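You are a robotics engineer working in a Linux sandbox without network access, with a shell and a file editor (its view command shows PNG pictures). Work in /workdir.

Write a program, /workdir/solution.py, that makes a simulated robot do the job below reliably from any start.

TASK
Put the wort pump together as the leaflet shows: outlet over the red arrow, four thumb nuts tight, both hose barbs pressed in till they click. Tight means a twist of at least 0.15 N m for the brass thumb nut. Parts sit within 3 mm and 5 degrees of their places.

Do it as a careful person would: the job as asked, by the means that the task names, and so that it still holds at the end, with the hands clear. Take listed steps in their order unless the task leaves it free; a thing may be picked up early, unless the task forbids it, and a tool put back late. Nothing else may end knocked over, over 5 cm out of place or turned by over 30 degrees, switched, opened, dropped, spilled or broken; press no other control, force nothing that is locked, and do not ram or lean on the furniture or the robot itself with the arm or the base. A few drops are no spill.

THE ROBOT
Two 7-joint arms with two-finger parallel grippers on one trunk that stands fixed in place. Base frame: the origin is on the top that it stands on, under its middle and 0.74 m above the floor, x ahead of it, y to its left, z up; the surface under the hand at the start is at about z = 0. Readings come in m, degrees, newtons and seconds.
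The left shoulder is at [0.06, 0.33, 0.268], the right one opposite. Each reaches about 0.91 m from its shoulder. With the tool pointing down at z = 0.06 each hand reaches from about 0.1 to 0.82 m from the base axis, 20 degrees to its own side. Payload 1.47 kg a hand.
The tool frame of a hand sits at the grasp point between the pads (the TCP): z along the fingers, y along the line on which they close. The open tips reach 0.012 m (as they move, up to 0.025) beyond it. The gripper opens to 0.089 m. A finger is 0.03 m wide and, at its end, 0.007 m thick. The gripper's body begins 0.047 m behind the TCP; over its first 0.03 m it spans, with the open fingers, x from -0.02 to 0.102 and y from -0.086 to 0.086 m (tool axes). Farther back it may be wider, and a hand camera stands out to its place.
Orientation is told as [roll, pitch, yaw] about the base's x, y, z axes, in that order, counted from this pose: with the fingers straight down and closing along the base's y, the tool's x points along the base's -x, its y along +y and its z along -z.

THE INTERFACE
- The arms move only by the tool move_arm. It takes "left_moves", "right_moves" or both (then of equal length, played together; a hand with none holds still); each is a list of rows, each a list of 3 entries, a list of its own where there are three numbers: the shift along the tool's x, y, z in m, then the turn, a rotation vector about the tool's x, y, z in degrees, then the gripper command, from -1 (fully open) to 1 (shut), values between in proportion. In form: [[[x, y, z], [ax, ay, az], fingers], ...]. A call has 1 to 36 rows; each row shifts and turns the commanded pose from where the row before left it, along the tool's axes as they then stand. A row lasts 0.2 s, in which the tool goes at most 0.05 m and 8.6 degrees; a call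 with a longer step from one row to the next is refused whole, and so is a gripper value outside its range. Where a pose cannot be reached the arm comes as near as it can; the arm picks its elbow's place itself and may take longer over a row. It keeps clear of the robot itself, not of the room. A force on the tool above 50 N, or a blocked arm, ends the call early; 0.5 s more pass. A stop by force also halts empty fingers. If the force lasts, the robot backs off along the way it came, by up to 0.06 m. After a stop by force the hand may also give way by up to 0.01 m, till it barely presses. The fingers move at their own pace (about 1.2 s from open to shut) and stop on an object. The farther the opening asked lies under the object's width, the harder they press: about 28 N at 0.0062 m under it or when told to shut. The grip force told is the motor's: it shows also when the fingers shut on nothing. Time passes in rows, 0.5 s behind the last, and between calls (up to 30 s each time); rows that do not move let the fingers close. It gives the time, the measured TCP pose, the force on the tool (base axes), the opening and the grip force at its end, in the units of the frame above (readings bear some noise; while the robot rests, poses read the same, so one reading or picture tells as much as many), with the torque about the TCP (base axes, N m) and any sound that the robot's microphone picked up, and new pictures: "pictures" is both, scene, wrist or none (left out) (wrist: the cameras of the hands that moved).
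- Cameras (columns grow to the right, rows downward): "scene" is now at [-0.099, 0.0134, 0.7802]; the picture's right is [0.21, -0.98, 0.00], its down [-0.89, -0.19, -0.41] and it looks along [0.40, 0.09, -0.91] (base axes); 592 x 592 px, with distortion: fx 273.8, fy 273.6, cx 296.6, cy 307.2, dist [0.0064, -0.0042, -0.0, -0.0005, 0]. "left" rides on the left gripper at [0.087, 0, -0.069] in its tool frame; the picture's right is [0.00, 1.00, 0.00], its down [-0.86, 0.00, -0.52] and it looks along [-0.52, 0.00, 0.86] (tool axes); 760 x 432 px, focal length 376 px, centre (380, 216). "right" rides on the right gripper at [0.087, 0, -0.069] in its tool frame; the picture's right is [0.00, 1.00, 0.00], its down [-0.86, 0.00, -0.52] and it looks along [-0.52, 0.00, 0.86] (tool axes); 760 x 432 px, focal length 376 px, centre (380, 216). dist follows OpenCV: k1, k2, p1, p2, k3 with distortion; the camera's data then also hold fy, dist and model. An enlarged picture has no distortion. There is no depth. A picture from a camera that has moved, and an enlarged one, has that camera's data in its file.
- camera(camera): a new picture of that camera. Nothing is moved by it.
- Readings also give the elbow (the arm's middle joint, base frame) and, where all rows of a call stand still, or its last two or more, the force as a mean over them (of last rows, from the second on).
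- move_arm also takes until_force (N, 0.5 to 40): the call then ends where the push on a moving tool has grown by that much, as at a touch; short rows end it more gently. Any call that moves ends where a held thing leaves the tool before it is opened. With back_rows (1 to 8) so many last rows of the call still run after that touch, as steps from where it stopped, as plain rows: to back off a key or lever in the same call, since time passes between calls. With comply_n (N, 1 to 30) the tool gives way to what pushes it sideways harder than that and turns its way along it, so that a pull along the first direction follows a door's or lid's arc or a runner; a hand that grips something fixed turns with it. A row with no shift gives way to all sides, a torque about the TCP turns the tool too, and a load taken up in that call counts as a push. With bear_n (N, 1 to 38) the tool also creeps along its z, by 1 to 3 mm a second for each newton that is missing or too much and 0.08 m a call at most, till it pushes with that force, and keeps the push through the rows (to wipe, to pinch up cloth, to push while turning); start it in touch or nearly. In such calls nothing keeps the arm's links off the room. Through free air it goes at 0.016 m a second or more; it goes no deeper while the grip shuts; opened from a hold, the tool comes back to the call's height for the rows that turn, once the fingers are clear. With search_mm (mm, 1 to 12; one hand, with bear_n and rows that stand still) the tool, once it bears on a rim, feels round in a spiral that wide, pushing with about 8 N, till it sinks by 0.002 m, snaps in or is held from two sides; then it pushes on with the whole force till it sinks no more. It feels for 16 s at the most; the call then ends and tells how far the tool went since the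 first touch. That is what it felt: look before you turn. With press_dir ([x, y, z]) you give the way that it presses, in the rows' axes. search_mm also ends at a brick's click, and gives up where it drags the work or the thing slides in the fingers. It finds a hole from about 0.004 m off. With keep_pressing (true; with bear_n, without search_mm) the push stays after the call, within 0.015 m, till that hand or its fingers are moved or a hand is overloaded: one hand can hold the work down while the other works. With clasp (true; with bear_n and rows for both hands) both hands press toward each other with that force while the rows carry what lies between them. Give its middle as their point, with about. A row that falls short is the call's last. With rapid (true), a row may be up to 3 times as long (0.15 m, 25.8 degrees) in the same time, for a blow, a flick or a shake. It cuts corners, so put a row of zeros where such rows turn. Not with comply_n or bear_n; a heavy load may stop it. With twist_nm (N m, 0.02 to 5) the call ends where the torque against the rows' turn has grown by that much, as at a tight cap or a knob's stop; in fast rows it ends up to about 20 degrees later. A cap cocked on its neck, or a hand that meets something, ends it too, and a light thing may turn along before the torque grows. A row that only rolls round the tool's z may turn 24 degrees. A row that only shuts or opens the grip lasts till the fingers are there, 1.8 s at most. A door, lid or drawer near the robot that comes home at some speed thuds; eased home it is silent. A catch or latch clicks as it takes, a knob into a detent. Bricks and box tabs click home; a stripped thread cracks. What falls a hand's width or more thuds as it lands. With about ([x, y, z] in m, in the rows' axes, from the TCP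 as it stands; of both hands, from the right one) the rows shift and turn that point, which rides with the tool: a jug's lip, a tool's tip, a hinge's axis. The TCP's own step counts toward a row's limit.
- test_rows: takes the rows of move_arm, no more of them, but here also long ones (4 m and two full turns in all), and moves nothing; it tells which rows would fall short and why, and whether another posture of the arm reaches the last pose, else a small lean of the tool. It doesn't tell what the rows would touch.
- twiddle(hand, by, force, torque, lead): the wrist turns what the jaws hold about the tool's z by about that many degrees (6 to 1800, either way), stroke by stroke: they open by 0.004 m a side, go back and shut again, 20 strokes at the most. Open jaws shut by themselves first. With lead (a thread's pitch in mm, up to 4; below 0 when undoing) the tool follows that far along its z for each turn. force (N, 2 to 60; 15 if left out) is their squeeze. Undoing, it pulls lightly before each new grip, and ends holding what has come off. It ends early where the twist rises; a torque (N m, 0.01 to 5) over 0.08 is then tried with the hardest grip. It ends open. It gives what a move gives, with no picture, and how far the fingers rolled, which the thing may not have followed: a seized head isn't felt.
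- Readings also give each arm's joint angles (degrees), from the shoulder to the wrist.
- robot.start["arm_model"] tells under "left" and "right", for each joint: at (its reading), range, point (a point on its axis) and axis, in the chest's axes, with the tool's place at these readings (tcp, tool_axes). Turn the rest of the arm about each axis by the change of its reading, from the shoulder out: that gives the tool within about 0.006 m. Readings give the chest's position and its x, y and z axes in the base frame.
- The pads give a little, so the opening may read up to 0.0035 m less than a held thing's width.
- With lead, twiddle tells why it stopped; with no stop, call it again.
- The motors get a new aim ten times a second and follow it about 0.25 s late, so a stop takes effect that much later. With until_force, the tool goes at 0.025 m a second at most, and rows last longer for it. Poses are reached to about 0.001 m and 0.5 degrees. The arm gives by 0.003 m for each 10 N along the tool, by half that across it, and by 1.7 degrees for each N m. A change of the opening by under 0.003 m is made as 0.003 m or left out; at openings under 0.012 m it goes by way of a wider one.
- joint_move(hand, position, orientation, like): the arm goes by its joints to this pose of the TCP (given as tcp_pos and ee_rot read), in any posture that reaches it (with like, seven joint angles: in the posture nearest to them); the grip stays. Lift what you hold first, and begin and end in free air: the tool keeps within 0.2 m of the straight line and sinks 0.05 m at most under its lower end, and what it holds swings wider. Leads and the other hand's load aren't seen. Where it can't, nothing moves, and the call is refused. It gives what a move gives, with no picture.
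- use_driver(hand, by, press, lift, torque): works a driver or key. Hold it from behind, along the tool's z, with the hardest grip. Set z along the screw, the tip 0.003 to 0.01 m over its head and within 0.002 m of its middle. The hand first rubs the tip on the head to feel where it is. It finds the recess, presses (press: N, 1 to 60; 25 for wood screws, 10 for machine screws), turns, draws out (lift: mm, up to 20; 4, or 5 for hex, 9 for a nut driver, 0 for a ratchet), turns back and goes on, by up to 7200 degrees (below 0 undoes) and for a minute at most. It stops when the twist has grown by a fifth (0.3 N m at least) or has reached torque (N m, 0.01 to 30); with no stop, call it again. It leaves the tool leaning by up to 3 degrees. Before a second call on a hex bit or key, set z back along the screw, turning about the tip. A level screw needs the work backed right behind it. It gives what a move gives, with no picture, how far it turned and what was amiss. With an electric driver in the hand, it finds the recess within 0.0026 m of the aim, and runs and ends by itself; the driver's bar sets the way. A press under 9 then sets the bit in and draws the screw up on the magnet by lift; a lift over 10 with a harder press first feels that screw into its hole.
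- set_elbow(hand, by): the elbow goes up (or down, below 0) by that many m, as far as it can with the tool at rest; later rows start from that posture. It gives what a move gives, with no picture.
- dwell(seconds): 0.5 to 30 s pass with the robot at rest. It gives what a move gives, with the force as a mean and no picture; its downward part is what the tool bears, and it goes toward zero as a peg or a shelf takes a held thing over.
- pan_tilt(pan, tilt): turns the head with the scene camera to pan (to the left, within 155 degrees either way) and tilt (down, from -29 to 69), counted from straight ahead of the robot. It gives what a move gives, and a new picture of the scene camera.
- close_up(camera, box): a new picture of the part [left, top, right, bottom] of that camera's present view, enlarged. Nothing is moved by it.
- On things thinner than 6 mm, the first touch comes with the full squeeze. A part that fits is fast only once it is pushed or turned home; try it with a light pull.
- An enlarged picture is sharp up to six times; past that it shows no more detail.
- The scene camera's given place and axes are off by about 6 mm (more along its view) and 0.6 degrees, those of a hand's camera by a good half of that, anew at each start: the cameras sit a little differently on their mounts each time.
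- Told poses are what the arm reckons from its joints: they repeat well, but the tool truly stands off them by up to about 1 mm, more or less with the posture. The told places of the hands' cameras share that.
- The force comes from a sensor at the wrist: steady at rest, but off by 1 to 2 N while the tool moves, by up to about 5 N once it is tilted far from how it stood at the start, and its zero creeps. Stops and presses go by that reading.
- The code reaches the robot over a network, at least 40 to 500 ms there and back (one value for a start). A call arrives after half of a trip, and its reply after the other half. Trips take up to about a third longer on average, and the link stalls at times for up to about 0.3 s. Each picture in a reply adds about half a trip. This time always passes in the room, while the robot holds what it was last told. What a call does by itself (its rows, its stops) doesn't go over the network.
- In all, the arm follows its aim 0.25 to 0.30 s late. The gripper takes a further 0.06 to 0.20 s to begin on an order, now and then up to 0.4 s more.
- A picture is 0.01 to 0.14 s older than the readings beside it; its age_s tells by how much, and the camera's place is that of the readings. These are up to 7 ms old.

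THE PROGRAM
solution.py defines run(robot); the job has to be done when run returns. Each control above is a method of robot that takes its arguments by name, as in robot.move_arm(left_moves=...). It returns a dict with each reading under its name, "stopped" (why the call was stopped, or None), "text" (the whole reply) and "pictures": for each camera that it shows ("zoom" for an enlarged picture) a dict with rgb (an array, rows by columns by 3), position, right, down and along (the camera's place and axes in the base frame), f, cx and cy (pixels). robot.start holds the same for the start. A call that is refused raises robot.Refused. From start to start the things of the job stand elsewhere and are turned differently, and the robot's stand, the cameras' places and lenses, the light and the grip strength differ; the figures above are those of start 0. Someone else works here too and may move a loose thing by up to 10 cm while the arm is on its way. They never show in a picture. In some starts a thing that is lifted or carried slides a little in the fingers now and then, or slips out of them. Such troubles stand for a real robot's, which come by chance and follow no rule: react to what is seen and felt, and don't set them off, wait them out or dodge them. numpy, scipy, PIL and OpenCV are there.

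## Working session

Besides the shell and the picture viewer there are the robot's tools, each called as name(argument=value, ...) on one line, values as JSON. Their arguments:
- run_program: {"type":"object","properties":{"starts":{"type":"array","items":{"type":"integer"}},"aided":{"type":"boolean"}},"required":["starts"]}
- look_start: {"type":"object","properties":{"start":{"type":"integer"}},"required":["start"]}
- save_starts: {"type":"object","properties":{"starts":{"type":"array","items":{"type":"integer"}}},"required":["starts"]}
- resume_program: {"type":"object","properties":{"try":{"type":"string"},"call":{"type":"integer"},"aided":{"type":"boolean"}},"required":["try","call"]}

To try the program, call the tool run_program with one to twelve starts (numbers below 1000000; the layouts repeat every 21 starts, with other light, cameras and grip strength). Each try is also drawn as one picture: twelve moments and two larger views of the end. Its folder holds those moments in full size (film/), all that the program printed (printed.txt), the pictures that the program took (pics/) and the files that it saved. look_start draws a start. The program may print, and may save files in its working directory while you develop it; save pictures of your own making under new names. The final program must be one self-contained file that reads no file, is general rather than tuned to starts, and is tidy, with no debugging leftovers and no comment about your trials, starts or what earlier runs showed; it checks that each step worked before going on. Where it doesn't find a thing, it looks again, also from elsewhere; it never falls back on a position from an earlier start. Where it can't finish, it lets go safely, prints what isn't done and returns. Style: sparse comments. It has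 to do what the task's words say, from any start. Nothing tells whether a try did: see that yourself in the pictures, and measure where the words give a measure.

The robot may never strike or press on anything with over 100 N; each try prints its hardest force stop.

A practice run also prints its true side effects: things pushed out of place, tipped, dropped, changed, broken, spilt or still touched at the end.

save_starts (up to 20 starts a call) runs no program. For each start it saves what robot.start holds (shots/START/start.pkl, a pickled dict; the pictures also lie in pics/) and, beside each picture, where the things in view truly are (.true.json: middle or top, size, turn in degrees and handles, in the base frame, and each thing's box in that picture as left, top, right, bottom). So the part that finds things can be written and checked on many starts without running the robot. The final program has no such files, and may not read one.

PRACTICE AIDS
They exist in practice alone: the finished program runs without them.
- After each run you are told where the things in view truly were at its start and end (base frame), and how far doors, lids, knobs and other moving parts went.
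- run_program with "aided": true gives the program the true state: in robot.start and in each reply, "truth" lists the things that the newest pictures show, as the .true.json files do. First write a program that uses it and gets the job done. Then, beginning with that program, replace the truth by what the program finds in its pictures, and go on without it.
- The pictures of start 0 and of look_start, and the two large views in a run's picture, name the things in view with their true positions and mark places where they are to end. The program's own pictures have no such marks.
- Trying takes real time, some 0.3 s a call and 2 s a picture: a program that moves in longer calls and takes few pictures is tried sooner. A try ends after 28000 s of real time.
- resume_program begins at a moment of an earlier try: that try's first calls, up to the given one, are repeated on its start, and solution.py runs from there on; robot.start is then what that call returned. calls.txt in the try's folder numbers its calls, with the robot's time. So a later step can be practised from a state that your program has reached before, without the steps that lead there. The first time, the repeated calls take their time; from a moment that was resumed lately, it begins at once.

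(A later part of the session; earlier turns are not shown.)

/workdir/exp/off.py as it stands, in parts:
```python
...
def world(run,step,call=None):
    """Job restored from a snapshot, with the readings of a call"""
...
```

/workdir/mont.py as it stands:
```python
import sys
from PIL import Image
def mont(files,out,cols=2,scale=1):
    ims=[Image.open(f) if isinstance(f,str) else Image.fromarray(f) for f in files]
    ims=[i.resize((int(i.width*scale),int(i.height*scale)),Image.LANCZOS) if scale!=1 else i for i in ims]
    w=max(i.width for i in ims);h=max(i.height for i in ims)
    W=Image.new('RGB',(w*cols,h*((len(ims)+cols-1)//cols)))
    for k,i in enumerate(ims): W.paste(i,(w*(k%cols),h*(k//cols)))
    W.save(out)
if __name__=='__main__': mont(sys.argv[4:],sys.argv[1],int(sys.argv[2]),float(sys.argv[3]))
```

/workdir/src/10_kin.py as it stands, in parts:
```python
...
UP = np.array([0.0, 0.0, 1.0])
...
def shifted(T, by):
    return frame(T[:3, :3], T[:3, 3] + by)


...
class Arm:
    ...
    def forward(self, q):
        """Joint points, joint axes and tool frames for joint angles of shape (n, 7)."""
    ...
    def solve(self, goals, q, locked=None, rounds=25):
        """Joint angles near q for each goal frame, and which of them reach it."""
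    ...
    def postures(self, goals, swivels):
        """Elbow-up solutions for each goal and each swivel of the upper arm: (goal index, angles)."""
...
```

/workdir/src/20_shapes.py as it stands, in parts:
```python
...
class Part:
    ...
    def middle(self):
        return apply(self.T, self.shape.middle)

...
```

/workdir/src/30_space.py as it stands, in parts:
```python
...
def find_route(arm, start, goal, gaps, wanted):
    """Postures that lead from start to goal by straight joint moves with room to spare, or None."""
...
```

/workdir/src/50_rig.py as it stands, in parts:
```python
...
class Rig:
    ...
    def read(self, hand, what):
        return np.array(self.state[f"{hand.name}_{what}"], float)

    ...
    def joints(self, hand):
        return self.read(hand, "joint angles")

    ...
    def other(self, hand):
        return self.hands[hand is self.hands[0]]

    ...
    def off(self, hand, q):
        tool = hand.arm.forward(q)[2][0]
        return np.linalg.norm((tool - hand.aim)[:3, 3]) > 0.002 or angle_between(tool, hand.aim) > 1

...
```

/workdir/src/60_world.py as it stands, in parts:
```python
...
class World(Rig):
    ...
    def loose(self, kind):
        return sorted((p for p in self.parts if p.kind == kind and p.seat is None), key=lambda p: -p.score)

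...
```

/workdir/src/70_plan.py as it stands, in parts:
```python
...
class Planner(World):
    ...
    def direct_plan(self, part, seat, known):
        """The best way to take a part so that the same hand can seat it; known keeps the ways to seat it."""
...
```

```bash
cd /workdir; cat tr.py; sed -n 616,690p runs/028_start105/out.txt | cut -c1-260; cat exp/off.py
```

```text
import re,sys
for l in sys.stdin:
    if l.startswith('TRUTH'):
        t=eval(l[6:]); m=[x for x in t if x[0]=='motor']; c=m[0][1] if m else [0,0]
        l='TRUTH '+' '.join(f"{x[0]}({round((x[1][0]-c[0])*1000)},{round((x[1][1]-c[1])*1000)} z{round(x[2][0]*1000)} t{x[4]})" for x in t)+'\n'
    l=re.sub(r", 'press_dir': \[[^\]]*\]",'',l).replace('; the commanded pose is now the measured one','').replace('tool went since the first touch','went')
    sys.stdout.write(l)
=== step 15 blue barb real 1437
plan blue barb [ 0.235 -0.165  0.011] 90 left lean 75 merit 1.02 False
   443 joint r t707.3 r1442 [0.1939, -0.2145, 0.4536] [0.2, -0.3, 136.6] F [0.2, 0.6, -0.1] w 0.0189 0.0  
   444 joint r t709.1 r1445 [0.2116, -0.3517, 0.4503] [-0.1, 0.0, 87.8] F [0.3, 0.3, 0.0] w 0.0189 0.1  
   445 joint r t711.1 r1447 [0.1306, -0.4396, 0.4451] [0.1, -0.2, 39.3] F [0.3, 1.0, -0.2] w 0.0189 0.1  
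   446 joint r t712.7 r1450 [0.0592, -0.5316, 0.4556] [-0.1, 0.0, 6.5] F [0.1, 0.5, -0.1] w 0.0189 0.0  
   447 joint l t714.9 r1453 [0.2474, 0.0312, 0.2867] [5.3, 1.0, -36.0] F [0.2, -0.2, 0.7] w 0.0315 0.0  
   448 joint l t716.9 r1456 [0.2601, -0.17, 0.0964] [0.2, 15.4, -10.3] F [0.1, -0.5, 1.5] w 0.0315 0.2  
   449 camera {'camera': 'left'} 
   450 move_ l t718.9 r1460 [0.2601, -0.1698, 0.0966] [0.1, 15.3, -10.4] F [0.0, -0.1, 1.6] w 0.0315 0.0  left joints allow a turn about the tool's z of: [80.0, -330.0]
   451 close_up {'camera': 'left', 'box': [251, 127, 525, 283]} 
measure blue barb 0.74 0.91 [ 0.2139 -0.1593  0.011 ] -10.7
   452 move_ l t720.3 r1464 [0.2551, -0.167, 0.0776] [0.1, 15.3, -10.4] F [-0.2, 0.2, 1.0] w 0.0315 0.1  left joints allow a turn about the tool's z of: [80.0, -330.0]
   453 move_ l t722.3 r1467 [0.2481, -0.1653, 0.0481] [0.1, 15.3, -10.4] F [-0.4, 0.0, 0.7] w 0.0315 0.0 {'until_force': 7} left joints allow a turn about the tool's z of: [80.0, -330.0]
   454 move_ l t724.1 r1470 [0.2476, -0.1657, 0.0305] [0.1, 15.3, -10.4] F [0.0, -0.4, 1.4] w 0.0315 0.0 {'until_force': 7} left joints allow a turn about the tool's z of: [80.0, -330.0]
   455 move_ l t725.7 r1472 [0.2477, -0.1658, 0.0308] [0.1, 15.3, -10.9] F [-0.4, -0.1, 1.6] w 0.0219 28.4  left joints allow a turn about the tool's z of: [80.0, -330.0]
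   456 move_ l t727.2 r1475 [0.2478, -0.1657, 0.0482] [0.1, 15.3, -10.9] F [-0.2, -0.6, 0.7] w 0.0219 27.7 {'until_force': 14} left joints allow a turn about the tool's z of: [80.0, -330.0]
   457 move_ l t728.8 r1480 [0.2607, -0.1683, 0.0971] [0.1, 15.3, -10.9] F [0.2, -0.4, 1.0] w 0.0219 27.6  left joints allow a turn about the tool's z of: [80.0, -330.0]
   458 joint r t730.9 r1484 [0.1467, -0.4133, 0.4866] [-0.1, 0.0, 52.7] F [0.3, 0.5, -0.2] w 0.0189 0.0  
   459 joint r t732.5 r1487 [0.2208, -0.3489, 0.4732] [-0.1, 0.1, 89.5] F [0.1, 0.9, 0.1] w 0.0189 0.1  
   460 joint r t734.3 r1491 [0.2341, -0.2293, 0.455] [0.1, 0.0, 125.9] F [0.0, 0.7, 0.0] w 0.0189 0.1  
   461 move_ l t736.8 r1497 [0.2694, 0.0005, 0.1473] [35.6, -16.3, 14.9] F [-1.2, -0.5, 0.4] w 0.0219 27.8  left joints allow a turn about the tool's z of: [90.0, -290.0]
   462 joint l t738.0 r1499 [0.269, -0.0004, 0.1475] [35.5, -16.2, 14.8] F [-1.4, -0.6, 0.6] w 0.0219 28.0  
   463 move_ l t740.8 r1506 [0.3193, 0.1194, 0.2887] [-1.0, -75.2, 65.6] F [-1.8, -0.3, 0.6] w 0.0219 27.8  left joints allow a turn about the tool's z of: [140.0, -210.0]
   464 move_ l t742.4 r1510 [0.2446, 0.138, 0.239] [0.0, -75.1, 64.9] F [-1.6, -0.3, 0.6] w 0.0219 28.1  left joints allow a turn about the tool's z of: [150.0, -200.0]
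   465 close_up {'camera': 'left', 'box': [193, 182, 582, 403]} 
in hand blue barb 0.91 0.92 shift [ 0.4  0.1 -1.3] [-0.1  0.1 -0.3] turn [0. 0. 0.] [0.2 0.6 0. ]
   466 move_ l t745.8 r1519 [0.2454, 0.1378, 0.1867] [0.0, -75.2, 64.9] F [-2.1, -0.4, 0.3] w 0.0219 27.6 {'until_force': 7} left joints allow a turn about the tool's z of: [150.0, -200.0]
   467 close_up {'camera': 'left', 'box': [0, 0, 760, 432]} 
pump 0.36 0.78 [-2.1  0.3 -0.5] 0.75
   468 move_ l t747.8 r1526 [0.2448, 0.1386, 0.1781] [1.3, -74.8, 63.7] F [-2.0, -0.8, 0.6] w 0.0219 27.8 {'until_force': 7} left joints allow a turn about the tool's z of: [150.0, -200.0]
   469 move_ l t749.5 r1532 [0.2455, 0.1385, 0.1719] [1.2, -74.8, 63.7] F [-1.8, -0.4, 0.3] w 0.0219 28.0 {'until_force': 6} left joints allow a turn about the tool's z of: [160.0, -200.0] / stopped in row 5 (left hand): the force on the tool changed by as muc
lowered blue barb [ 0.1 -0.1  8.3] drop 0.0
   470 move_ l t751.3 r1541 [0.2455, 0.1385, 0.1636] [2.4, -74.5, 62.6] F [-1.9, -0.4, 1.9] w 0.0219 28.2 {'until_force': 6} left joints allow a turn about the tool's z of: [160.0, -200.0] / stopped in row 4 (left hand): the force on the tool changed by as muc
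lowered blue barb [ 0.1 -0.1  0. ] drop 0.0
   471 move_ l t752.5 r1546 [0.2455, 0.1385, 0.1636] [2.4, -74.5, 62.5] F [-1.9, 0.0, 0.7] w 0.0267 0.1  left joints allow a turn about the tool's z of: [160.0, -200.0]
   472 move_ l t754.4 r1549 [0.2455, 0.1385, 0.2037] [2.4, -74.4, 62.6] F [-1.5, -0.3, 0.6] w 0.0267 0.0  left joints allow a turn about the tool's z of: [150.0, -200.0]
   473 move_ l t755.3 r1550 [0.2454, 0.1388, 0.2336] [2.5, -74.3, 62.4] F [-1.7, -1.0, 0.3] w 0.0267 0.0  left joints allow a turn about the tool's z of: [150.0, -200.0]
SETBACK no camera can look at the pump 
SETBACK no camera can look at the pump 
SETBACK no camera can look at the pump 
SETBACK no camera can look at the pump 
SETBACK no camera can look at the pump 
SETBACK no camera can look at the pump 
SETBACK no camera can look at the pump 
SETBACK no camera can look at the pump 
SETBACK no camera can look at the pump 
Traceback (most recent call last):
  File "solution.py", line 2542, in run
    snapshot(g,i); dbg('=== step',i,s.kind,'real',round(_tm.time()-_T0)); g.do(s); tell()
                                                                          ~~~~^^^
  File "solution.py", line 2139, in do
    self.persist(self.advance, step)
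    ~~~~~~~~~~~~^^^^^^^^^^^^^^^^^^^^
  File "solution.py", line 2130, in persist
    return action(*arguments)
  File "solution.py", line 2147, in advance
    self.confirm(step)
    ~~~~~~~~~~~~^^^^^^
  File "solution.py", line 2350, in confirm
    if not any(self.shows_seated(self.face_pump(part, anew), step) for anew in (False, True)):
           ~~~^^^^^^^^^^^^^^^^^^^^^^^^^^^^^^^^^^^^^^^^^^^^^^^^^^^^^^^^^^^^^^^^^^^^^^^^^^^^^^^
  File "solution.py", line 2350, in <genexpr>
    if not any(self.shows_seated(self.face_pump(part, anew), step) for anew in (False, True)):
                                 ~~~~~~~~~~~~~~^^^^^^^^^^^^
  File "solution.py", line 2327, in face_pump
    raise Setback("no camera can look at the pump")
<run_path>.Setback: no camera can look at the pump

mounts [array([-2.15, -0.79,  0.27]), array([-0.15,  0.29,  1.72])]
real 1550 cpu 58
exec(open('/workdir/exp/lib.py').read())
def dbg(*a): pass
def keep(*a): pass
SHORT=False
def world(run,step,call=None):
    """Job restored from a snapshot, with the readings of a call"""
    f=glob.glob(f'/workdir/runs/{run}/state_{step:02d}_*.pkl')[0]; d=pickle.load(open(f,'rb'))
    L=pickle.load(open(f'/workdir/runs/{run}/log.pkl','rb')); n=call or int(f.split('call')[1][:-4])
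    st=d.pop('start'); g=Job.__new__(Job); g.robot=None; g.state=L['log'][n-1]['state']; g.hands=[]
    for hd in d.pop('hands'):
        h=Hand.__new__(Hand); h.__dict__.update(hd); h.arm=Arm(st['arm_model'][h.name],np.array(st['chest position'])); h.load=h.hold=None; g.hands.append(h)
    g.parts=[]
    for e in d.pop('parts'):
        p=Part(e['kind'],e['T']); p.__dict__.update(e); g.parts.append(p)
    g.motor,g.board=[next(p for p in g.parts if p.kind==k) for k in('motor','board')]
    g.room=[]
    for e in d.pop('room'): s=Solid.__new__(Solid); s.__dict__.update(e); g.room.append(s)
    g.clutter,g.dead_ends,g.fallen,g.astray=0.025,[],set(),{}
    g.steps=leaflet_steps(); d.pop('step'); g.__dict__.update(d); return g,L['log']
```

```bash
cd /workdir; cat src/30_space.py; sed -n 1,146p src/10_kin.py
```

```text
# ---------------------------------------------------------------- free space

BENCH = (0.85, 1.2)
LEAFLET_WIDTH, LEAFLET_SLANT, LEAFLET_LEAN = 0.42, 0.30, 25.0
TABLE = box((-3, -3, -1), (3, 3, 0))
SELF_BERTH = 0.027
CAMERA_MAST = [post(0.056, 0, 0.07, margin=0.004), box((-0.1, -0.03, 0.07), (0.07, 0.03, 0.112), 0.003),
               post(0.038, 0.07, 0.125, x=-0.092, margin=0.003),
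               Solid(frame(turn((0, 1, 0), -13), (-0.085, 0, 0.45)), (0.034, 0.018, 0.37), margin=0.004),
               box((-0.2, -0.08, 0.72), (-0.05, 0.08, 0.9))]


def hand_balls(width, shut_to=None):
    """Balls (x, y, z, radius) in the tool frame that fill the gripper and its camera."""
    h, tip = width / 2, tip_reach(shut_to or width)
    balls = [(0, 0, -0.14, 0.046), (0.093, 0, -0.086, 0.028), (0.06, 0, -0.105, 0.018), (-0.046, 0, -0.106, 0.022)]
    for s in (1, -1):
        balls += [(x, s * (h + 0.0035), tip - z, 0.004)
                  for x in (-0.011, -0.004, 0.004, 0.011) for z in (0.004, 0.012)]
        balls += [(x, s * (h + 0.008), tip - z, 0.009) for x in (-0.008, 0.008) for z in (0.026, 0.039)]
        balls += [(x, s * (h + 0.011), tip - 0.055, 0.013) for x in (-0.006, 0.006)]
        balls += [(0, s * (0.045 + 0.65 * h), -0.057, 0.018), (0, s * 0.026, -0.074, 0.035),
                  (0, s * 0.018, -0.11, 0.041), (-0.049, s * 0.008, -0.088, 0.015), (0, s * 0.045, -0.168, 0.013)]
    return np.array(balls)


def finger_solids(tool, width):
    h, tip = width / 2, tip_reach(width)
    solids = []
    for s in (1, -1):
        for thick, z0, z1 in ((0.008, tip - 0.02, tip), (0.019, tip - 0.07, tip - 0.016)):
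            y0, y1 = sorted((s * (h + 0.001), s * (h + thick)))
            solids.append(box((-0.015, y0, z0), (0.015, y1, z1), 0.0008).at(tool))
    return solids


def placed_balls(tools, balls):
    tools = np.asarray(tools)
    return np.einsum("nij,mj->nmi", tools[:, :3, :3], balls[:, :3]) + tools[:, None, :3, 3]


def link_balls(arm, q):
    """Centres (n, m, 3) and radii of balls along the links, the column and upper arm first; and the tool frames."""
    points, axes, tools = arm.forward(q)
    shoulder, upper, elbow, wrist, flange = (points[:, i] for i in (0, 2, 3, 4, 6))
    fore = wrist + axes[:, 4] * ((elbow - wrist) * axes[:, 4]).sum(1, keepdims=True)
    knuckle = flange - 0.097 * tools[:, :3, 2]
    bulge = 0.07 * arm.sense * axes[:, 1]
    balls = [(shoulder * (1, 1, k), r) for k, r in ((0.0, 0.064), (0.25, 0.054), (0.5, 0.054), (0.75, 0.054))]
    balls += [(shoulder, 0.058), (shoulder + bulge, 0.062)]
    balls += [(shoulder + (upper - shoulder) * k + bulge * b, 0.056) for k, b in ((0.3, 0.95), (0.5, 0.25), (0.75, 0))]
    balls += [(elbow + s * 0.045 * axes[:, 3], 0.056) for s in (1, -1)]
    balls += [(fore + (wrist - fore) * k, 0.05) for k in (0.05, 0.25, 0.45, 0.65, 0.83)]
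    balls += [(wrist + s * 0.025 * axes[:, 5], 0.048) for s in (1, -1)]
    balls += [(knuckle, 0.048), ((knuckle + flange) / 2, 0.042)]
    return np.stack([b[0] for b in balls], 1), np.array([b[1] for b in balls]), tools


def gap_to_solids(centres, radii, solids):
    """Least gap between each row of balls and any of the solids."""
    gap = np.full(len(centres), 0.2)
    flat = centres.reshape(-1, 3)
    floor = (centres[..., 2] - radii).min(0)
    for solid in solids:
        top = solid.T[2, 3] + np.abs(solid.T[2, :3]) @ solid.half + solid.margin
        near = floor < top + 0.06
        if len(flat) and near.any():
            gap = np.minimum(gap, (solid.distance(centres[:, near]) - radii[near]).min(1))
    return gap


def gap_between(centres, radii, others, other_radii):
    square = ((centres ** 2).sum(-1)[:, :, None] + (others ** 2).sum(-1)[:, None, :]
              - 2 * centres @ others.transpose(0, 2, 1))
    return (np.sqrt(np.maximum(square, 0)) - radii[:, None] - other_radii).min((1, 2))


def arm_balls(arm, q, balls):
    links, radii, tools = link_balls(arm, q)
    return np.hstack([links, placed_balls(tools, balls)]), np.r_[radii, balls[:, 3]]


def arm_gaps(arm, q, balls, solids, other):
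    """For each posture, the least gap of the links and of the hand to the solids, the other arm and itself."""
    links, radii, tools = link_balls(arm, q)
    hand = placed_balls(tools, balls)
    link_gaps = [gap_to_solids(links[:, 4:], radii[4:], solids),
                 gap_between(links[:, 4:], radii[4:], *other) - SELF_BERTH / 2,
                 gap_between(links[:, -4:], radii[-4:], links[:, :7], radii[:7]) + 0.012]
    hand_gaps = [gap_to_solids(hand, balls[:, 3], solids)]
    for centres, sizes in (other, (links[:, :9], radii[:9])):
        hand_gaps.append(gap_between(hand, balls[:, 3], centres, sizes + SELF_BERTH * (np.arange(len(sizes)) > 0)))
    return np.min(link_gaps, 0), np.min(hand_gaps, 0)


def find_route(arm, start, goal, gaps, wanted):
    """Postures that lead from start to goal by straight joint moves with room to spare, or None."""
    ends = np.array([start, goal], float)
    end_gaps = gaps(ends)

    def passable(a, b):
        q = np.linspace(a, b, max(3, int(np.abs(b - a).max() / 3) + 2))
        away = np.abs(q[:, None] - ends).max(2)
        need = np.minimum(wanted, (np.minimum(end_gaps, wanted) - 0.004 + 0.0007 * away).min(1))
        return bool((gaps(q) >= need).all())

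    if passable(*ends):
        return [ends[1]]
    rng = np.random.default_rng(1)
    tools = arm.forward(ends)[2]
    offsets = np.c_[rng.normal(0, 0.06, (60, 2)), rng.uniform(0.01, 0.22, 60)]
    goals = np.array([shifted(tools[i % 2], d) for i, d in enumerate(offsets)])
    near, reached = arm.solve(goals, ends[np.arange(60) % 2])
    free = ends[0] + rng.uniform(-0.2, 1.2, (260, 7)) * (ends[1] - ends[0])
    free[:, 0] += rng.normal(0, 25, 260)
    free[:, 1], free[:, 3] = rng.uniform(-60, 15, 260), rng.uniform(85, 150, 260)
    free[:, 4] *= 0.5
    free[:, 5] = 180 - free[:, 1] - free[:, 3]
    nodes = np.clip(np.vstack([near[reached], free]), arm.low + 3, arm.high - 3)
    nodes = np.vstack([ends, nodes[gaps(nodes) > min(wanted, end_gaps.min() + 0.01)][:140]])
    heights = arm.forward(nodes)[2][:, 2, 3]
    length = (np.linalg.norm((nodes[:, None] - nodes) * (1, 1, 0.6, 1, 0.5, 0.5, 0.3), axis=2)
              + 80 * np.abs(heights[:, None] + heights))
    checked = set()
    for _ in range(400):
        total, before = dijkstra(length, indices=0, return_predecessors=True)
        if not np.isfinite(total[1]):
            break
        path = [1]
        while path[0]:
            path.insert(0, before[path[0]])
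        for a, b in zip(path, path[1:]):
            if (a, b) not in checked and not passable(nodes[a], nodes[b]):
                length[a, b] = length[b, a] = np.inf
                break
            checked.add((a, b))
        else:
            return list(nodes[path[1:]])
    return None
import copy
from contextlib import contextmanager
from dataclasses import dataclass

import cv2
import numpy as np
from scipy.optimize import least_squares
from scipy.sparse.csgraph import dijkstra
from scipy.spatial.transform import Rotation

HANDS = ("left", "right")
UP = np.array([0.0, 0.0, 1.0])
FINGERS_DOWN = np.diag([-1.0, 1.0, -1.0])
CAMERA_AT = np.array([0.087, 0.0, -0.069])
CAMERA_LOOK = np.array([-0.5183, 0.0, 0.8552])
FULL_OPEN = 0.089


# ---------------------------------------------------------------- geometry

def unit(v):
    v = np.asarray(v, float)
    return v / np.maximum(np.linalg.norm(v, axis=-1, keepdims=True), 1e-12)


def wrap(degrees, period=360.0):
    return (degrees + period / 2) % period - period / 2


def turn(axis, degrees):
    return Rotation.from_rotvec(np.radians(degrees) * unit(axis)).as_matrix()


def yawed(degrees):
    c, s = np.cos(np.radians(degrees)), np.sin(np.radians(degrees))
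    return np.array([[c, -s, 0], [s, c, 0], [0, 0, 1.0]])


def heading(v):
    return float(np.degrees(np.arctan2(v[1], v[0])))


def frame(R=np.eye(3), p=(0, 0, 0)):
    T = np.eye(4)
    T[:3, :3], T[:3, 3] = R, p
    return T


def shifted(T, by):
    return frame(T[:3, :3], T[:3, 3] + by)


def apply(T, points):
    return np.asarray(points, float) @ T[:3, :3].T + T[:3, 3]


def inverse(T):
    return frame(T[:3, :3].T, -T[:3, :3].T @ T[:3, 3])


def angle_between(A, B):
    return float(np.degrees(np.arccos(np.clip((np.trace(A[:3, :3].T @ B[:3, :3]) - 1) / 2, -1, 1))))


def tool_axes(yaw, lean=0.0):
    """Fingers down; a positive lean lifts the camera's side of the hand."""
    return yawed(yaw) @ FINGERS_DOWN @ turn((0, 1, 0), lean)


def tip_reach(width):
    """How far the finger tips stand out beyond the TCP at this opening."""
    return float(np.sqrt(0.055 ** 2 - (width / 2 - 0.0085) ** 2) - 0.0295)


# ---------------------------------------------------------------- kinematics

class Arm:
    """Batched forward and inverse kinematics from the robot's own arm model."""

    def __init__(self, model, chest):
        self.at = np.array(model["at"], float)
        self.low, self.high = np.array(model["range"], float).T
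        self.points = np.array(model["point"], float) + chest
        self.axes = unit(model["axis"])
        u, _, vt = np.linalg.svd(np.array(model["tool_axes"], float).T)
        self.tool = frame(u @ vt, np.array(model["tcp"]) + chest)
        self.base = self.points[0] * [1, 1, 0]
        self.sense = np.sign(self.axes[0, 2])
        self.cross = np.array([np.cross(np.eye(3), a) for a in self.axes])

    def forward(self, q):
        """Joint points, joint axes and tool frames for joint angles of shape (n, 7)."""
        delta = np.radians(np.atleast_2d(q) - self.at)
        n = len(delta)
        R, t = np.tile(np.eye(3), (n, 1, 1)), np.zeros((n, 3))
        points, axes = np.empty((n, 7, 3)), np.empty((n, 7, 3))
        for i, K in enumerate(self.cross):
            points[:, i], axes[:, i] = R @ self.points[i] + t, R @ self.axes[i]
            a = delta[:, i, None, None]
            R = R @ (np.eye(3) + np.sin(a) * K + (1 - np.cos(a)) * (K @ K))
            t = points[:, i] - R @ self.points[i]
        T = np.tile(np.eye(4), (n, 1, 1))
        T[:, :3, :3], T[:, :3, 3] = R @ self.tool[:3, :3], R @ self.tool[:3, 3] + t
        return points, axes, T

    def solve(self, goals, q, locked=None, rounds=25):
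        """Joint angles near q for each goal frame, and which of them reach it."""
        q = np.array(q, float)
        live = np.arange(len(q))
        reached = np.zeros(len(q), bool)
        for _ in range(rounds):
            points, axes, T = self.forward(q[live])
            spin = Rotation.from_matrix(goals[live, :3, :3] @ T[:, :3, :3].transpose(0, 2, 1)).as_rotvec()
            error = np.hstack([goals[live, :3, 3] - T[:, :3, 3], 0.3 * spin])
            size = np.linalg.norm(error, axis=1)
            J = np.concatenate([np.cross(axes, T[:, None, :3, 3] - points), 0.3 * axes], 2)
            if locked is not None:
                J[:, locked] = 0
            damping = (1e-5 + 0.05 * size ** 2)[:, None, None] * np.eye(6)
            step = np.degrees(J @ np.linalg.solve(J.transpose(0, 2, 1) @ J + damping, error[..., None]))[..., 0]
            step *= np.minimum(1, 25 / (np.abs(step).max(1, keepdims=True) + 1e-9))
            q[live] = np.clip(q[live] + step, self.low + 1, self.high - 1)
            reached[live] = size < 3e-4
            live = live[size >= 3e-4]
            if not len(live):
                break
        return q, reached

    def postures(self, goals, swivels):
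        """Elbow-up solutions for each goal and each swivel of the upper arm: (goal index, angles)."""
        index = np.repeat(np.arange(len(goals)), len(swivels))
        goals = np.asarray(goals)[index]
        wrist = goals[:, :3, 3] - 0.247 * goals[:, :3, 2] - self.base
        reach = np.hypot(wrist[:, 0], wrist[:, 1])
        q = np.zeros((len(goals), 7))
        q[:, 2] = np.tile(swivels, len(goals) // len(swivels))
        q[:, 0] = self.sense * np.degrees(np.arctan2(wrist[:, 1], wrist[:, 0])) - 0.8 * q[:, 2]
        q[:, 1] = np.interp(reach, (0.2, 0.45, 0.7), (-35, 5, 55))
        q[:, 3] = np.interp(reach, (0.2, 0.45, 0.7), (160, 125, 55))
        q[:, 5] = 180 - q[:, 3] - q[:, 1]
        q = np.clip(q, self.low + 1, self.high - 1)
        _, axes, T = self.forward(q)
        sine = (np.cross(T[:, :3, 1], goals[:, :3, 1]) * axes[:, 6]).sum(1)
        q[:, 6] = np.degrees(np.arctan2(sine, (T[:, :3, 1] * goals[:, :3, 1]).sum(1)))
        q, reached = self.solve(goals, q, locked=2)
        return index[reached], q[reached]
```

```bash
cd /workdir; sed -n 620,685p runs/028_start112/out.txt | sed 's/\(left\|right\) joints allow[^/]*//' | cut -c1-220
```

```text
   446 joint l t732.5 r1597 [0.2545, 0.3822, 0.4553] [-0.1, 0.0, 117.4] F [-0.1, 0.1, -0.4] w 0.0276 0.1  
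   447 joint r t734.6 r1600 [0.1457, -0.4279, 0.5035] [0.3, 0.2, 82.1] F [0.1, 0.6, -0.1] w 0.0303 0.0  
   448 joint r t736.4 r1603 [0.1085, -0.3363, 0.5355] [-0.1, 0.0, 127.3] F [0.5, 0.2, 0.1] w 0.0303 0.1  
   449 joint r t738.9 r1606 [0.3638, -0.1695, 0.4581] [0.0, 0.0, -123.6] F [0.3, 0.0, 0.3] w 0.0303 0.1  
   450 joint r t742.1 r1609 [0.305, 0.1523, 0.2289] [0.0, 0.0, -15.1] F [0.2, 0.2, 0.2] w 0.0303 0.1  
   451 close_up {'camera': 'right', 'box': [74, 42, 530, 301]} 
pump 0.76 0.62 [-0.4  0.7  0.1] 0.54
   452 move_ r t744.8 r1614 [0.3036, 0.1537, 0.179] [0.0, 0.0, -15.1] F [0.1, 0.1, 0.6] w 0.0303 0.1  
   453 move_ r t747.7 r1618 [0.3027, 0.1531, 0.1533] [0.0, 0.0, -15.1] F [0.0, 0.4, 0.6] w 0.0303 0.0 {'until_force': 7} 
   454 test_rows  every row is in reach
   455 move_ r t749.5 r1625 [0.3027, 0.1528, 0.1535] [-0.1, 0.0, -15.1] F [-0.5, -1.9, 1.0] w 0.0225 27.8  
   456 move_ r t752.9 r1648 [0.3037, 0.1513, 0.1526] [-0.1, 0.1, 80.7] F [-0.2, -3.8, 1.9] w 0.0225 27.8 {'twist_nm': 0.12} 
stroke 264 False [-0.2 -3.8  1.9] 0.02
   457 move_ r t754.5 r1655 [0.3037, 0.1512, 0.1526] [-0.1, 0.1, 80.6] F [0.1, 0.2, 0.4] w 0.0312 0.1  
   458 move_ r t756.3 r1656 [0.3029, 0.1527, 0.1923] [-0.1, 0.2, 81.0] F [-0.1, 0.0, 0.3] w 0.0312 0.1  
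   459 move_ r t757.4 r1658 [0.3035, 0.153, 0.2225] [-0.1, 0.1, 81.1] F [0.2, 0.3, 0.2] w 0.0312 0.2  
TRUTH [('motor', [0.297, 0.105, 0.065], [0.0, 0.13], -143.0, 0), ('housing', [0.286, 0.097, 0.091], [0.066, 0.116], -143.0, 0), ('washer', [0.297, 0.106, 0.08], [0.078, 0.083], -97.0, 0), ('impeller', [0.297, 0.106, 0.09
=== step 13 nut real 1658
plan nut [-0.035 -0.116  0.008] 0 right lean 0 merit 1.42 False
SETBACK no free way for the right arm 
plan nut [-0.035 -0.116  0.008] 0 right lean 0 merit 1.42 False
SETBACK no free way for the right arm 
plan nut [-0.035 -0.116  0.008] 0 right lean 0 merit 1.44 False
   460 joint l t773.8 r1689 [0.2348, 0.431, 0.4552] [0.1, 0.1, 133.8] F [-0.4, 0.4, -0.3] w 0.0276 0.1  
SETBACK no free way for the right arm 
plan nut [-0.035 -0.116  0.008] 0 right lean 0 merit 1.46 False
SETBACK no free way for the right arm 
plan nut [-0.035 -0.116  0.008] 0 right lean 12 merit 1.56 False
SETBACK no free way for the right arm 
plan nut [-0.035 -0.116  0.008] 0 right lean 0 merit 1.56 False
SETBACK no free way for the right arm 
plan nut [-0.035 -0.116  0.008] 0 right lean 12 merit 1.4 False
SETBACK no free way for the right arm 
plan nut [-0.035 -0.116  0.008] 0 right lean 0 merit 1.45 False
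SETBACK no free way for the right arm 
plan nut [-0.035 -0.116  0.008] 0 right lean 0 merit 1.42 False
SETBACK no free way for the right arm 
Traceback (most recent call last):
  File "solution.py", line 2542, in run
    snapshot(g,i); dbg('=== step',i,s.kind,'real',round(_tm.time()-_T0)); g.do(s); tell()
                                                                          ~~~~^^^
  File "solution.py", line 2139, in do
    self.persist(self.advance, step)
    ~~~~~~~~~~~~^^^^^^^^^^^^^^^^^^^^
  File "solution.py", line 2130, in persist
    return action(*arguments)
  File "solution.py", line 2145, in advance
    self.mount(step)
    ~~~~~~~~~~^^^^^^
  File "solution.py", line 2159, in mount
    hand = hand or self.fetch(step.kind, step.rest)
                   ~~~~~~~~~~^^^^^^^^^^^^^^^^^^^^^^
  File "solution.py", line 2201, in fetch
    self.take(part, way)
    ~~~~~~~~~^^^^^^^^^^^
  File "solution.py", line 1985, in take
    self.travel(hand, way.postures[0], way.postures[1:])
    ~~~~~~~~~~~^^^^^^^^^^^^^^^^^^^^^^^^^^^^^^^^^^^^^^^^^
  File "solution.py", line 1186, in travel
    self.follow(hand, q, route)
    ~~~~~~~~~~~^^^^^^^^^^^^^^^^
  File "solution.py", line 1198, in follow
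    raise Setback(f"no free way for the {hand.name} arm")
<run_path>.Setback: no free way for the right arm

mounts [array([1.  , 0.44, 3.83]), array([-2.83,  4.16, -1.69])]
```

View /workdir/runs/028_start112/film.png

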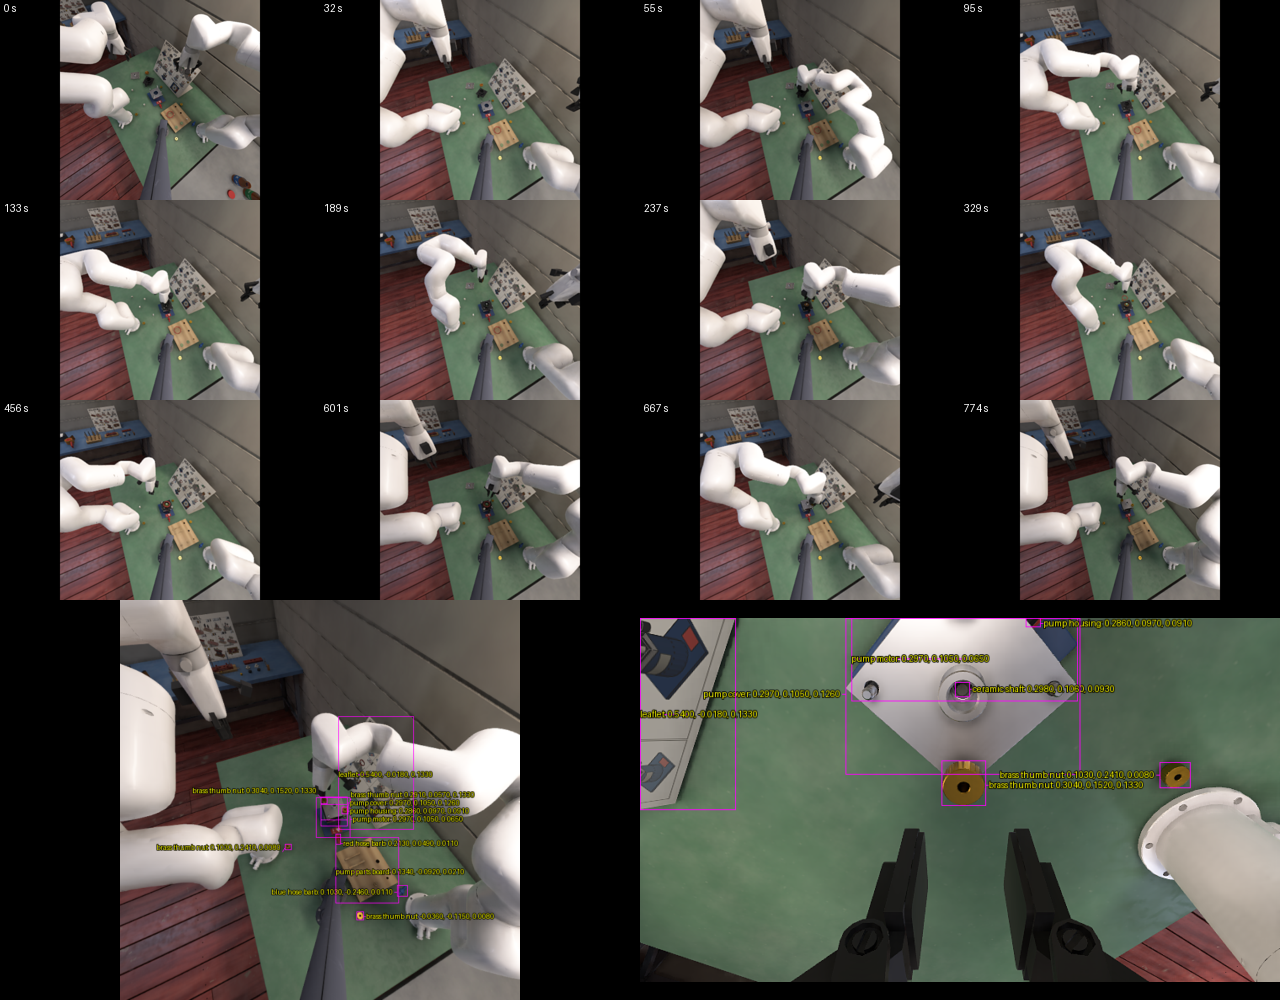

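```bash
cd /workdir; cat exp/lib.py | head -30; cat > /tmp/r1.py <<'E'
exec(open('/workdir/exp/off.py').read())
import time
g,L=world('028_start112',13)
st=g.steps[13]
for p in g.loose('nut'):
    t=time.time(); w=g.direct_plan(p,st.rest,{})
    print(p.middle.round(3), w and (w.hand.name,round(w.hold.lean),round(w.merit,2),w.postures.round().tolist()),time.time()-t)
    if w:
        h=w.hand; print('now',g.joints(h), g.joints(g.other(h)))
        gaps=g.gaps(h); print(gaps(np.array([g.joints(h),*w.postures])))
        print(w.tool.round(3))
        for room in (.025,.015,.008):
            t=time.time(); r=find_route(h.arm,g.joints(h),w.postures[0],gaps,room); print(room,r and np.round(r).tolist(),time.time()-t)
E
python /tmp/r1.py
```

```text
import pickle,time,sys,glob,json,os
sys.path.insert(0,'/workdir')
from mont import mont
from PIL import Image
for _f in sorted(glob.glob('/workdir/src/[1-9]*.py')): exec(compile(open(_f).read(),_f,'exec'))
NAME={'pump motor':'motor','pump housing':'housing','thrust washer':'washer','impeller':'impeller','housing seal':'seal','pump cover':'cover','stud sleeve':'sleeve','brass thumb nut':'nut','blue hose barb':'blue barb','red hose barb':'red barb','ceramic shaft':'shaft'}
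def load(run):
    L=pickle.load(open(f'/workdir/runs/{run}/log.pkl','rb'))
    for i,e in enumerate(L['log']):
        for k,p in e.get('pics',{}).items():
            p['file']=None
    files=sorted(f for f in glob.glob(f'/workdir/runs/{run}/pics/*.png') if not os.path.basename(f).startswith('000'))
    pics=[p for e in L['log'] for p in e.get('pics',{}).values()]
    assert len(pics)==len(files),(len(pics),len(files))
    for p,f in zip(pics,files): p['file']=f
    return L
def pic(e):
    p=dict(list(e['pics'].values())[0]); p['rgb']=np.array(Image.open(p['file']).convert('RGB')); return p
def view_of(e,mount=True):
    h=e['kw'].get('camera'); return View(pic(e),e['mounts'][h] if mount and h in HANDS else np.eye(4))
def truth_frame(t):
    k=NAME.get(t['name']); c=np.array(t['centre'],float); R=yawed(t['yaw'])
    if k is None: return None,None
    if 'barb' in k and t['tilt']>45: R=R@turn((0,1,0),90)
    o=c-R@(0.0145 if k=='housing' else 0,0,SHAPES[k].height/2)
    return k,frame(R,o)
def draw(im,v,shape,T,col=(255,0,255),blockers=(),s=1):
    for u in v.outline(shape,T)[1]:
        u=(u+0.5)*s-0.5
        if 0<=u[0]<im.shape[1]-1 and 0<=u[1]<im.shape[0]-1: im[int(round(u[1])),int(round(u[0]))]=col
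[0.103 0.241 0.008] ('right', 55, np.float64(0.67), [[79.0, 17.0, 0.0, 136.0, 137.0, 32.0, -157.0], [81.0, 27.0, 0.0, 127.0, 141.0, 32.0, -161.0]]) 0.7729029655456543
now [ 91.   15.9 -31.2 100.3   8.8  66.3 156.1] [-12.8 -45.   -0.9 115.   -0.8 110.  -76.4]
[ 0.05504789  0.01035352 -0.01820316]
[[-0.148  0.966 -0.212  0.106]
 [ 0.554  0.259  0.791  0.226]
 [ 0.819  0.    -0.574  0.032]
 [ 0.     0.     0.     1.   ]]
0.025 [[66.0, -8.0, -8.0, 143.0, 89.0, 36.0, -121.0], [76.0, -2.0, 0.0, 147.0, 122.0, 28.0, -143.0], [79.0, 17.0, 0.0, 136.0, 137.0, 32.0, -157.0]] 0.717095136642456
0.015 [[67.0, -10.0, -7.0, 159.0, 110.0, 37.0, -145.0], [78.0, -1.0, 1.0, 148.0, 130.0, 28.0, -150.0], [79.0, 17.0, 0.0, 136.0, 137.0, 32.0, -157.0]] 0.7262237071990967
0.008 [[66.0, -8.0, -8.0, 143.0, 89.0, 36.0, -121.0], [79.0, 17.0, 0.0, 136.0, 137.0, 32.0, -157.0]] 0.2592015266418457
[-0.035 -0.116  0.008] ('right', 0, np.float64(1.42), [[114.0, -38.0, 0.0, 173.0, 0.0, 45.0, 84.0], [114.0, -19.0, 0.0, 176.0, 0.0, 23.0, 84.0]]) 0.3687100410461426
now [ 91.   15.9 -31.2 100.3   8.8  66.3 156.1] [-12.8 -45.   -0.9 115.   -0.8 110.  -76.4]
[ 0.05504789  0.02672553 -0.01960611]
[[ 0.866  0.5    0.    -0.035]
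 [ 0.5   -0.866  0.    -0.116]
 [ 0.     0.    -1.     0.03 ]
 [ 0.     0.     0.     1.   ]]
0.025 None 1.8092248439788818
0.015 None 2.2398741245269775
0.008 None 2.382624387741089
```

```bash
cd /workdir; cat > /tmp/r2.py <<'E'
exec(open('/workdir/exp/off.py').read())
import time
g,L=world('028_start112',13)
h=g.hands[1]; gaps=g.gaps(h); arm=h.arm
q=np.array([114.0, -38.0, 0.0, 173.0, 0.0, 45.0, 84.0]); T=arm.forward(q)[2][0]
print(arm.low,arm.high)
qq=q[None]
for z in np.arange(0,0.4,0.03):
    qq,ok=arm.solve(shifted(T,z*UP)[None],qq); print(round(z,2),ok,qq.round(),gaps(qq).round(3),[ (a,float(gaps(qq-[a,0,0,0,0,0,0])[0].round(3))) for a in (5,10,20,30,45,60)])
t=time.time(); gaps(np.tile(q,(1000,1))); print(time.time()-t)
t=time.time(); [gaps(np.tile(q,(10,1))) for _ in range(10)]; print(time.time()-t)
E
python /tmp/r2.py
```

```text
[-175. -116. -175.   -3. -175.  -95. -175.] [175. 118. 175. 181. 175. 178. 175.]
0.0 [ True] [[114. -38.   0. 173.   0.  45.  84.]] [0.026] [(5, 0.019), (10, 0.011), (20, 0.007), (30, 0.025), (45, 0.044), (60, 0.044)]
0.03 [ True] [[114. -43.  -0. 170.   0.  53.  84.]] [0.027] [(5, 0.019), (10, 0.011), (20, 0.011), (30, 0.035), (45, 0.072), (60, 0.078)]
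0.06 [ True] [[114. -47.  -0. 167.  -0.  60.  84.]] [0.013] [(5, 0.015), (10, 0.011), (20, 0.016), (30, 0.047), (45, 0.067), (60, 0.076)]
0.09 [ True] [[114. -49.  -0. 163.  -0.  66.  84.]] [0.004] [(5, 0.007), (10, 0.011), (20, 0.021), (30, 0.043), (45, 0.064), (60, 0.073)]
0.12 [ True] [[114. -50.  -0. 158.  -0.  72.  84.]] [-0.] [(5, 0.003), (10, 0.008), (20, 0.021), (30, 0.04), (45, 0.062), (60, 0.071)]
0.15 [ True] [[114. -51.  -0. 153.  -0.  77.  84.]] [-0.002] [(5, 0.002), (10, 0.006), (20, 0.02), (30, 0.039), (45, 0.062), (60, 0.07)]
0.18 [ True] [[114. -50.  -0. 148.  -0.  82.  84.]] [-0.001] [(5, 0.003), (10, 0.007), (20, 0.021), (30, 0.04), (45, 0.062), (60, 0.071)]
0.21 [ True] [[114. -50.  -0. 143.  -0.  86.  84.]] [0.002] [(5, 0.006), (10, 0.01), (20, 0.023), (30, 0.042), (45, 0.063), (60, 0.072)]
0.24 [ True] [[114. -48.  -0. 138.  -0.  91.  84.]] [0.007] [(5, 0.01), (10, 0.015), (20, 0.027), (30, 0.045), (45, 0.065), (60, 0.074)]
0.27 [ True] [[114. -47.  -0. 132.  -0.  95.  84.]] [0.014] [(5, 0.016), (10, 0.02), (20, 0.032), (30, 0.049), (45, 0.068), (60, 0.076)]
0.3 [ True] [[114. -45.  -0. 126.  -0.  99.  84.]] [0.022] [(5, 0.02), (10, 0.026), (20, 0.039), (30, 0.055), (45, 0.071), (60, 0.079)]
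0.33 [ True] [[114. -42.  -0. 119.  -0. 103.  84.]] [0.013] [(5, 0.016), (10, 0.026), (20, 0.046), (30, 0.061), (45, 0.074), (60, 0.083)]
0.36 [ True] [[114. -39.  -0. 112.  -0. 107.  84.]] [-0.006] [(5, -0.001), (10, 0.012), (20, 0.048), (30, 0.069), (45, 0.078), (60, 0.087)]
0.39 [ True] [[114. -36.  -0. 105.  -0. 112.  84.]] [-0.009] [(5, -0.004), (10, 0.01), (20, 0.047), (30, 0.069), (45, 0.082), (60, 0.092)]
0.15652132034301758
0.03902602195739746
```

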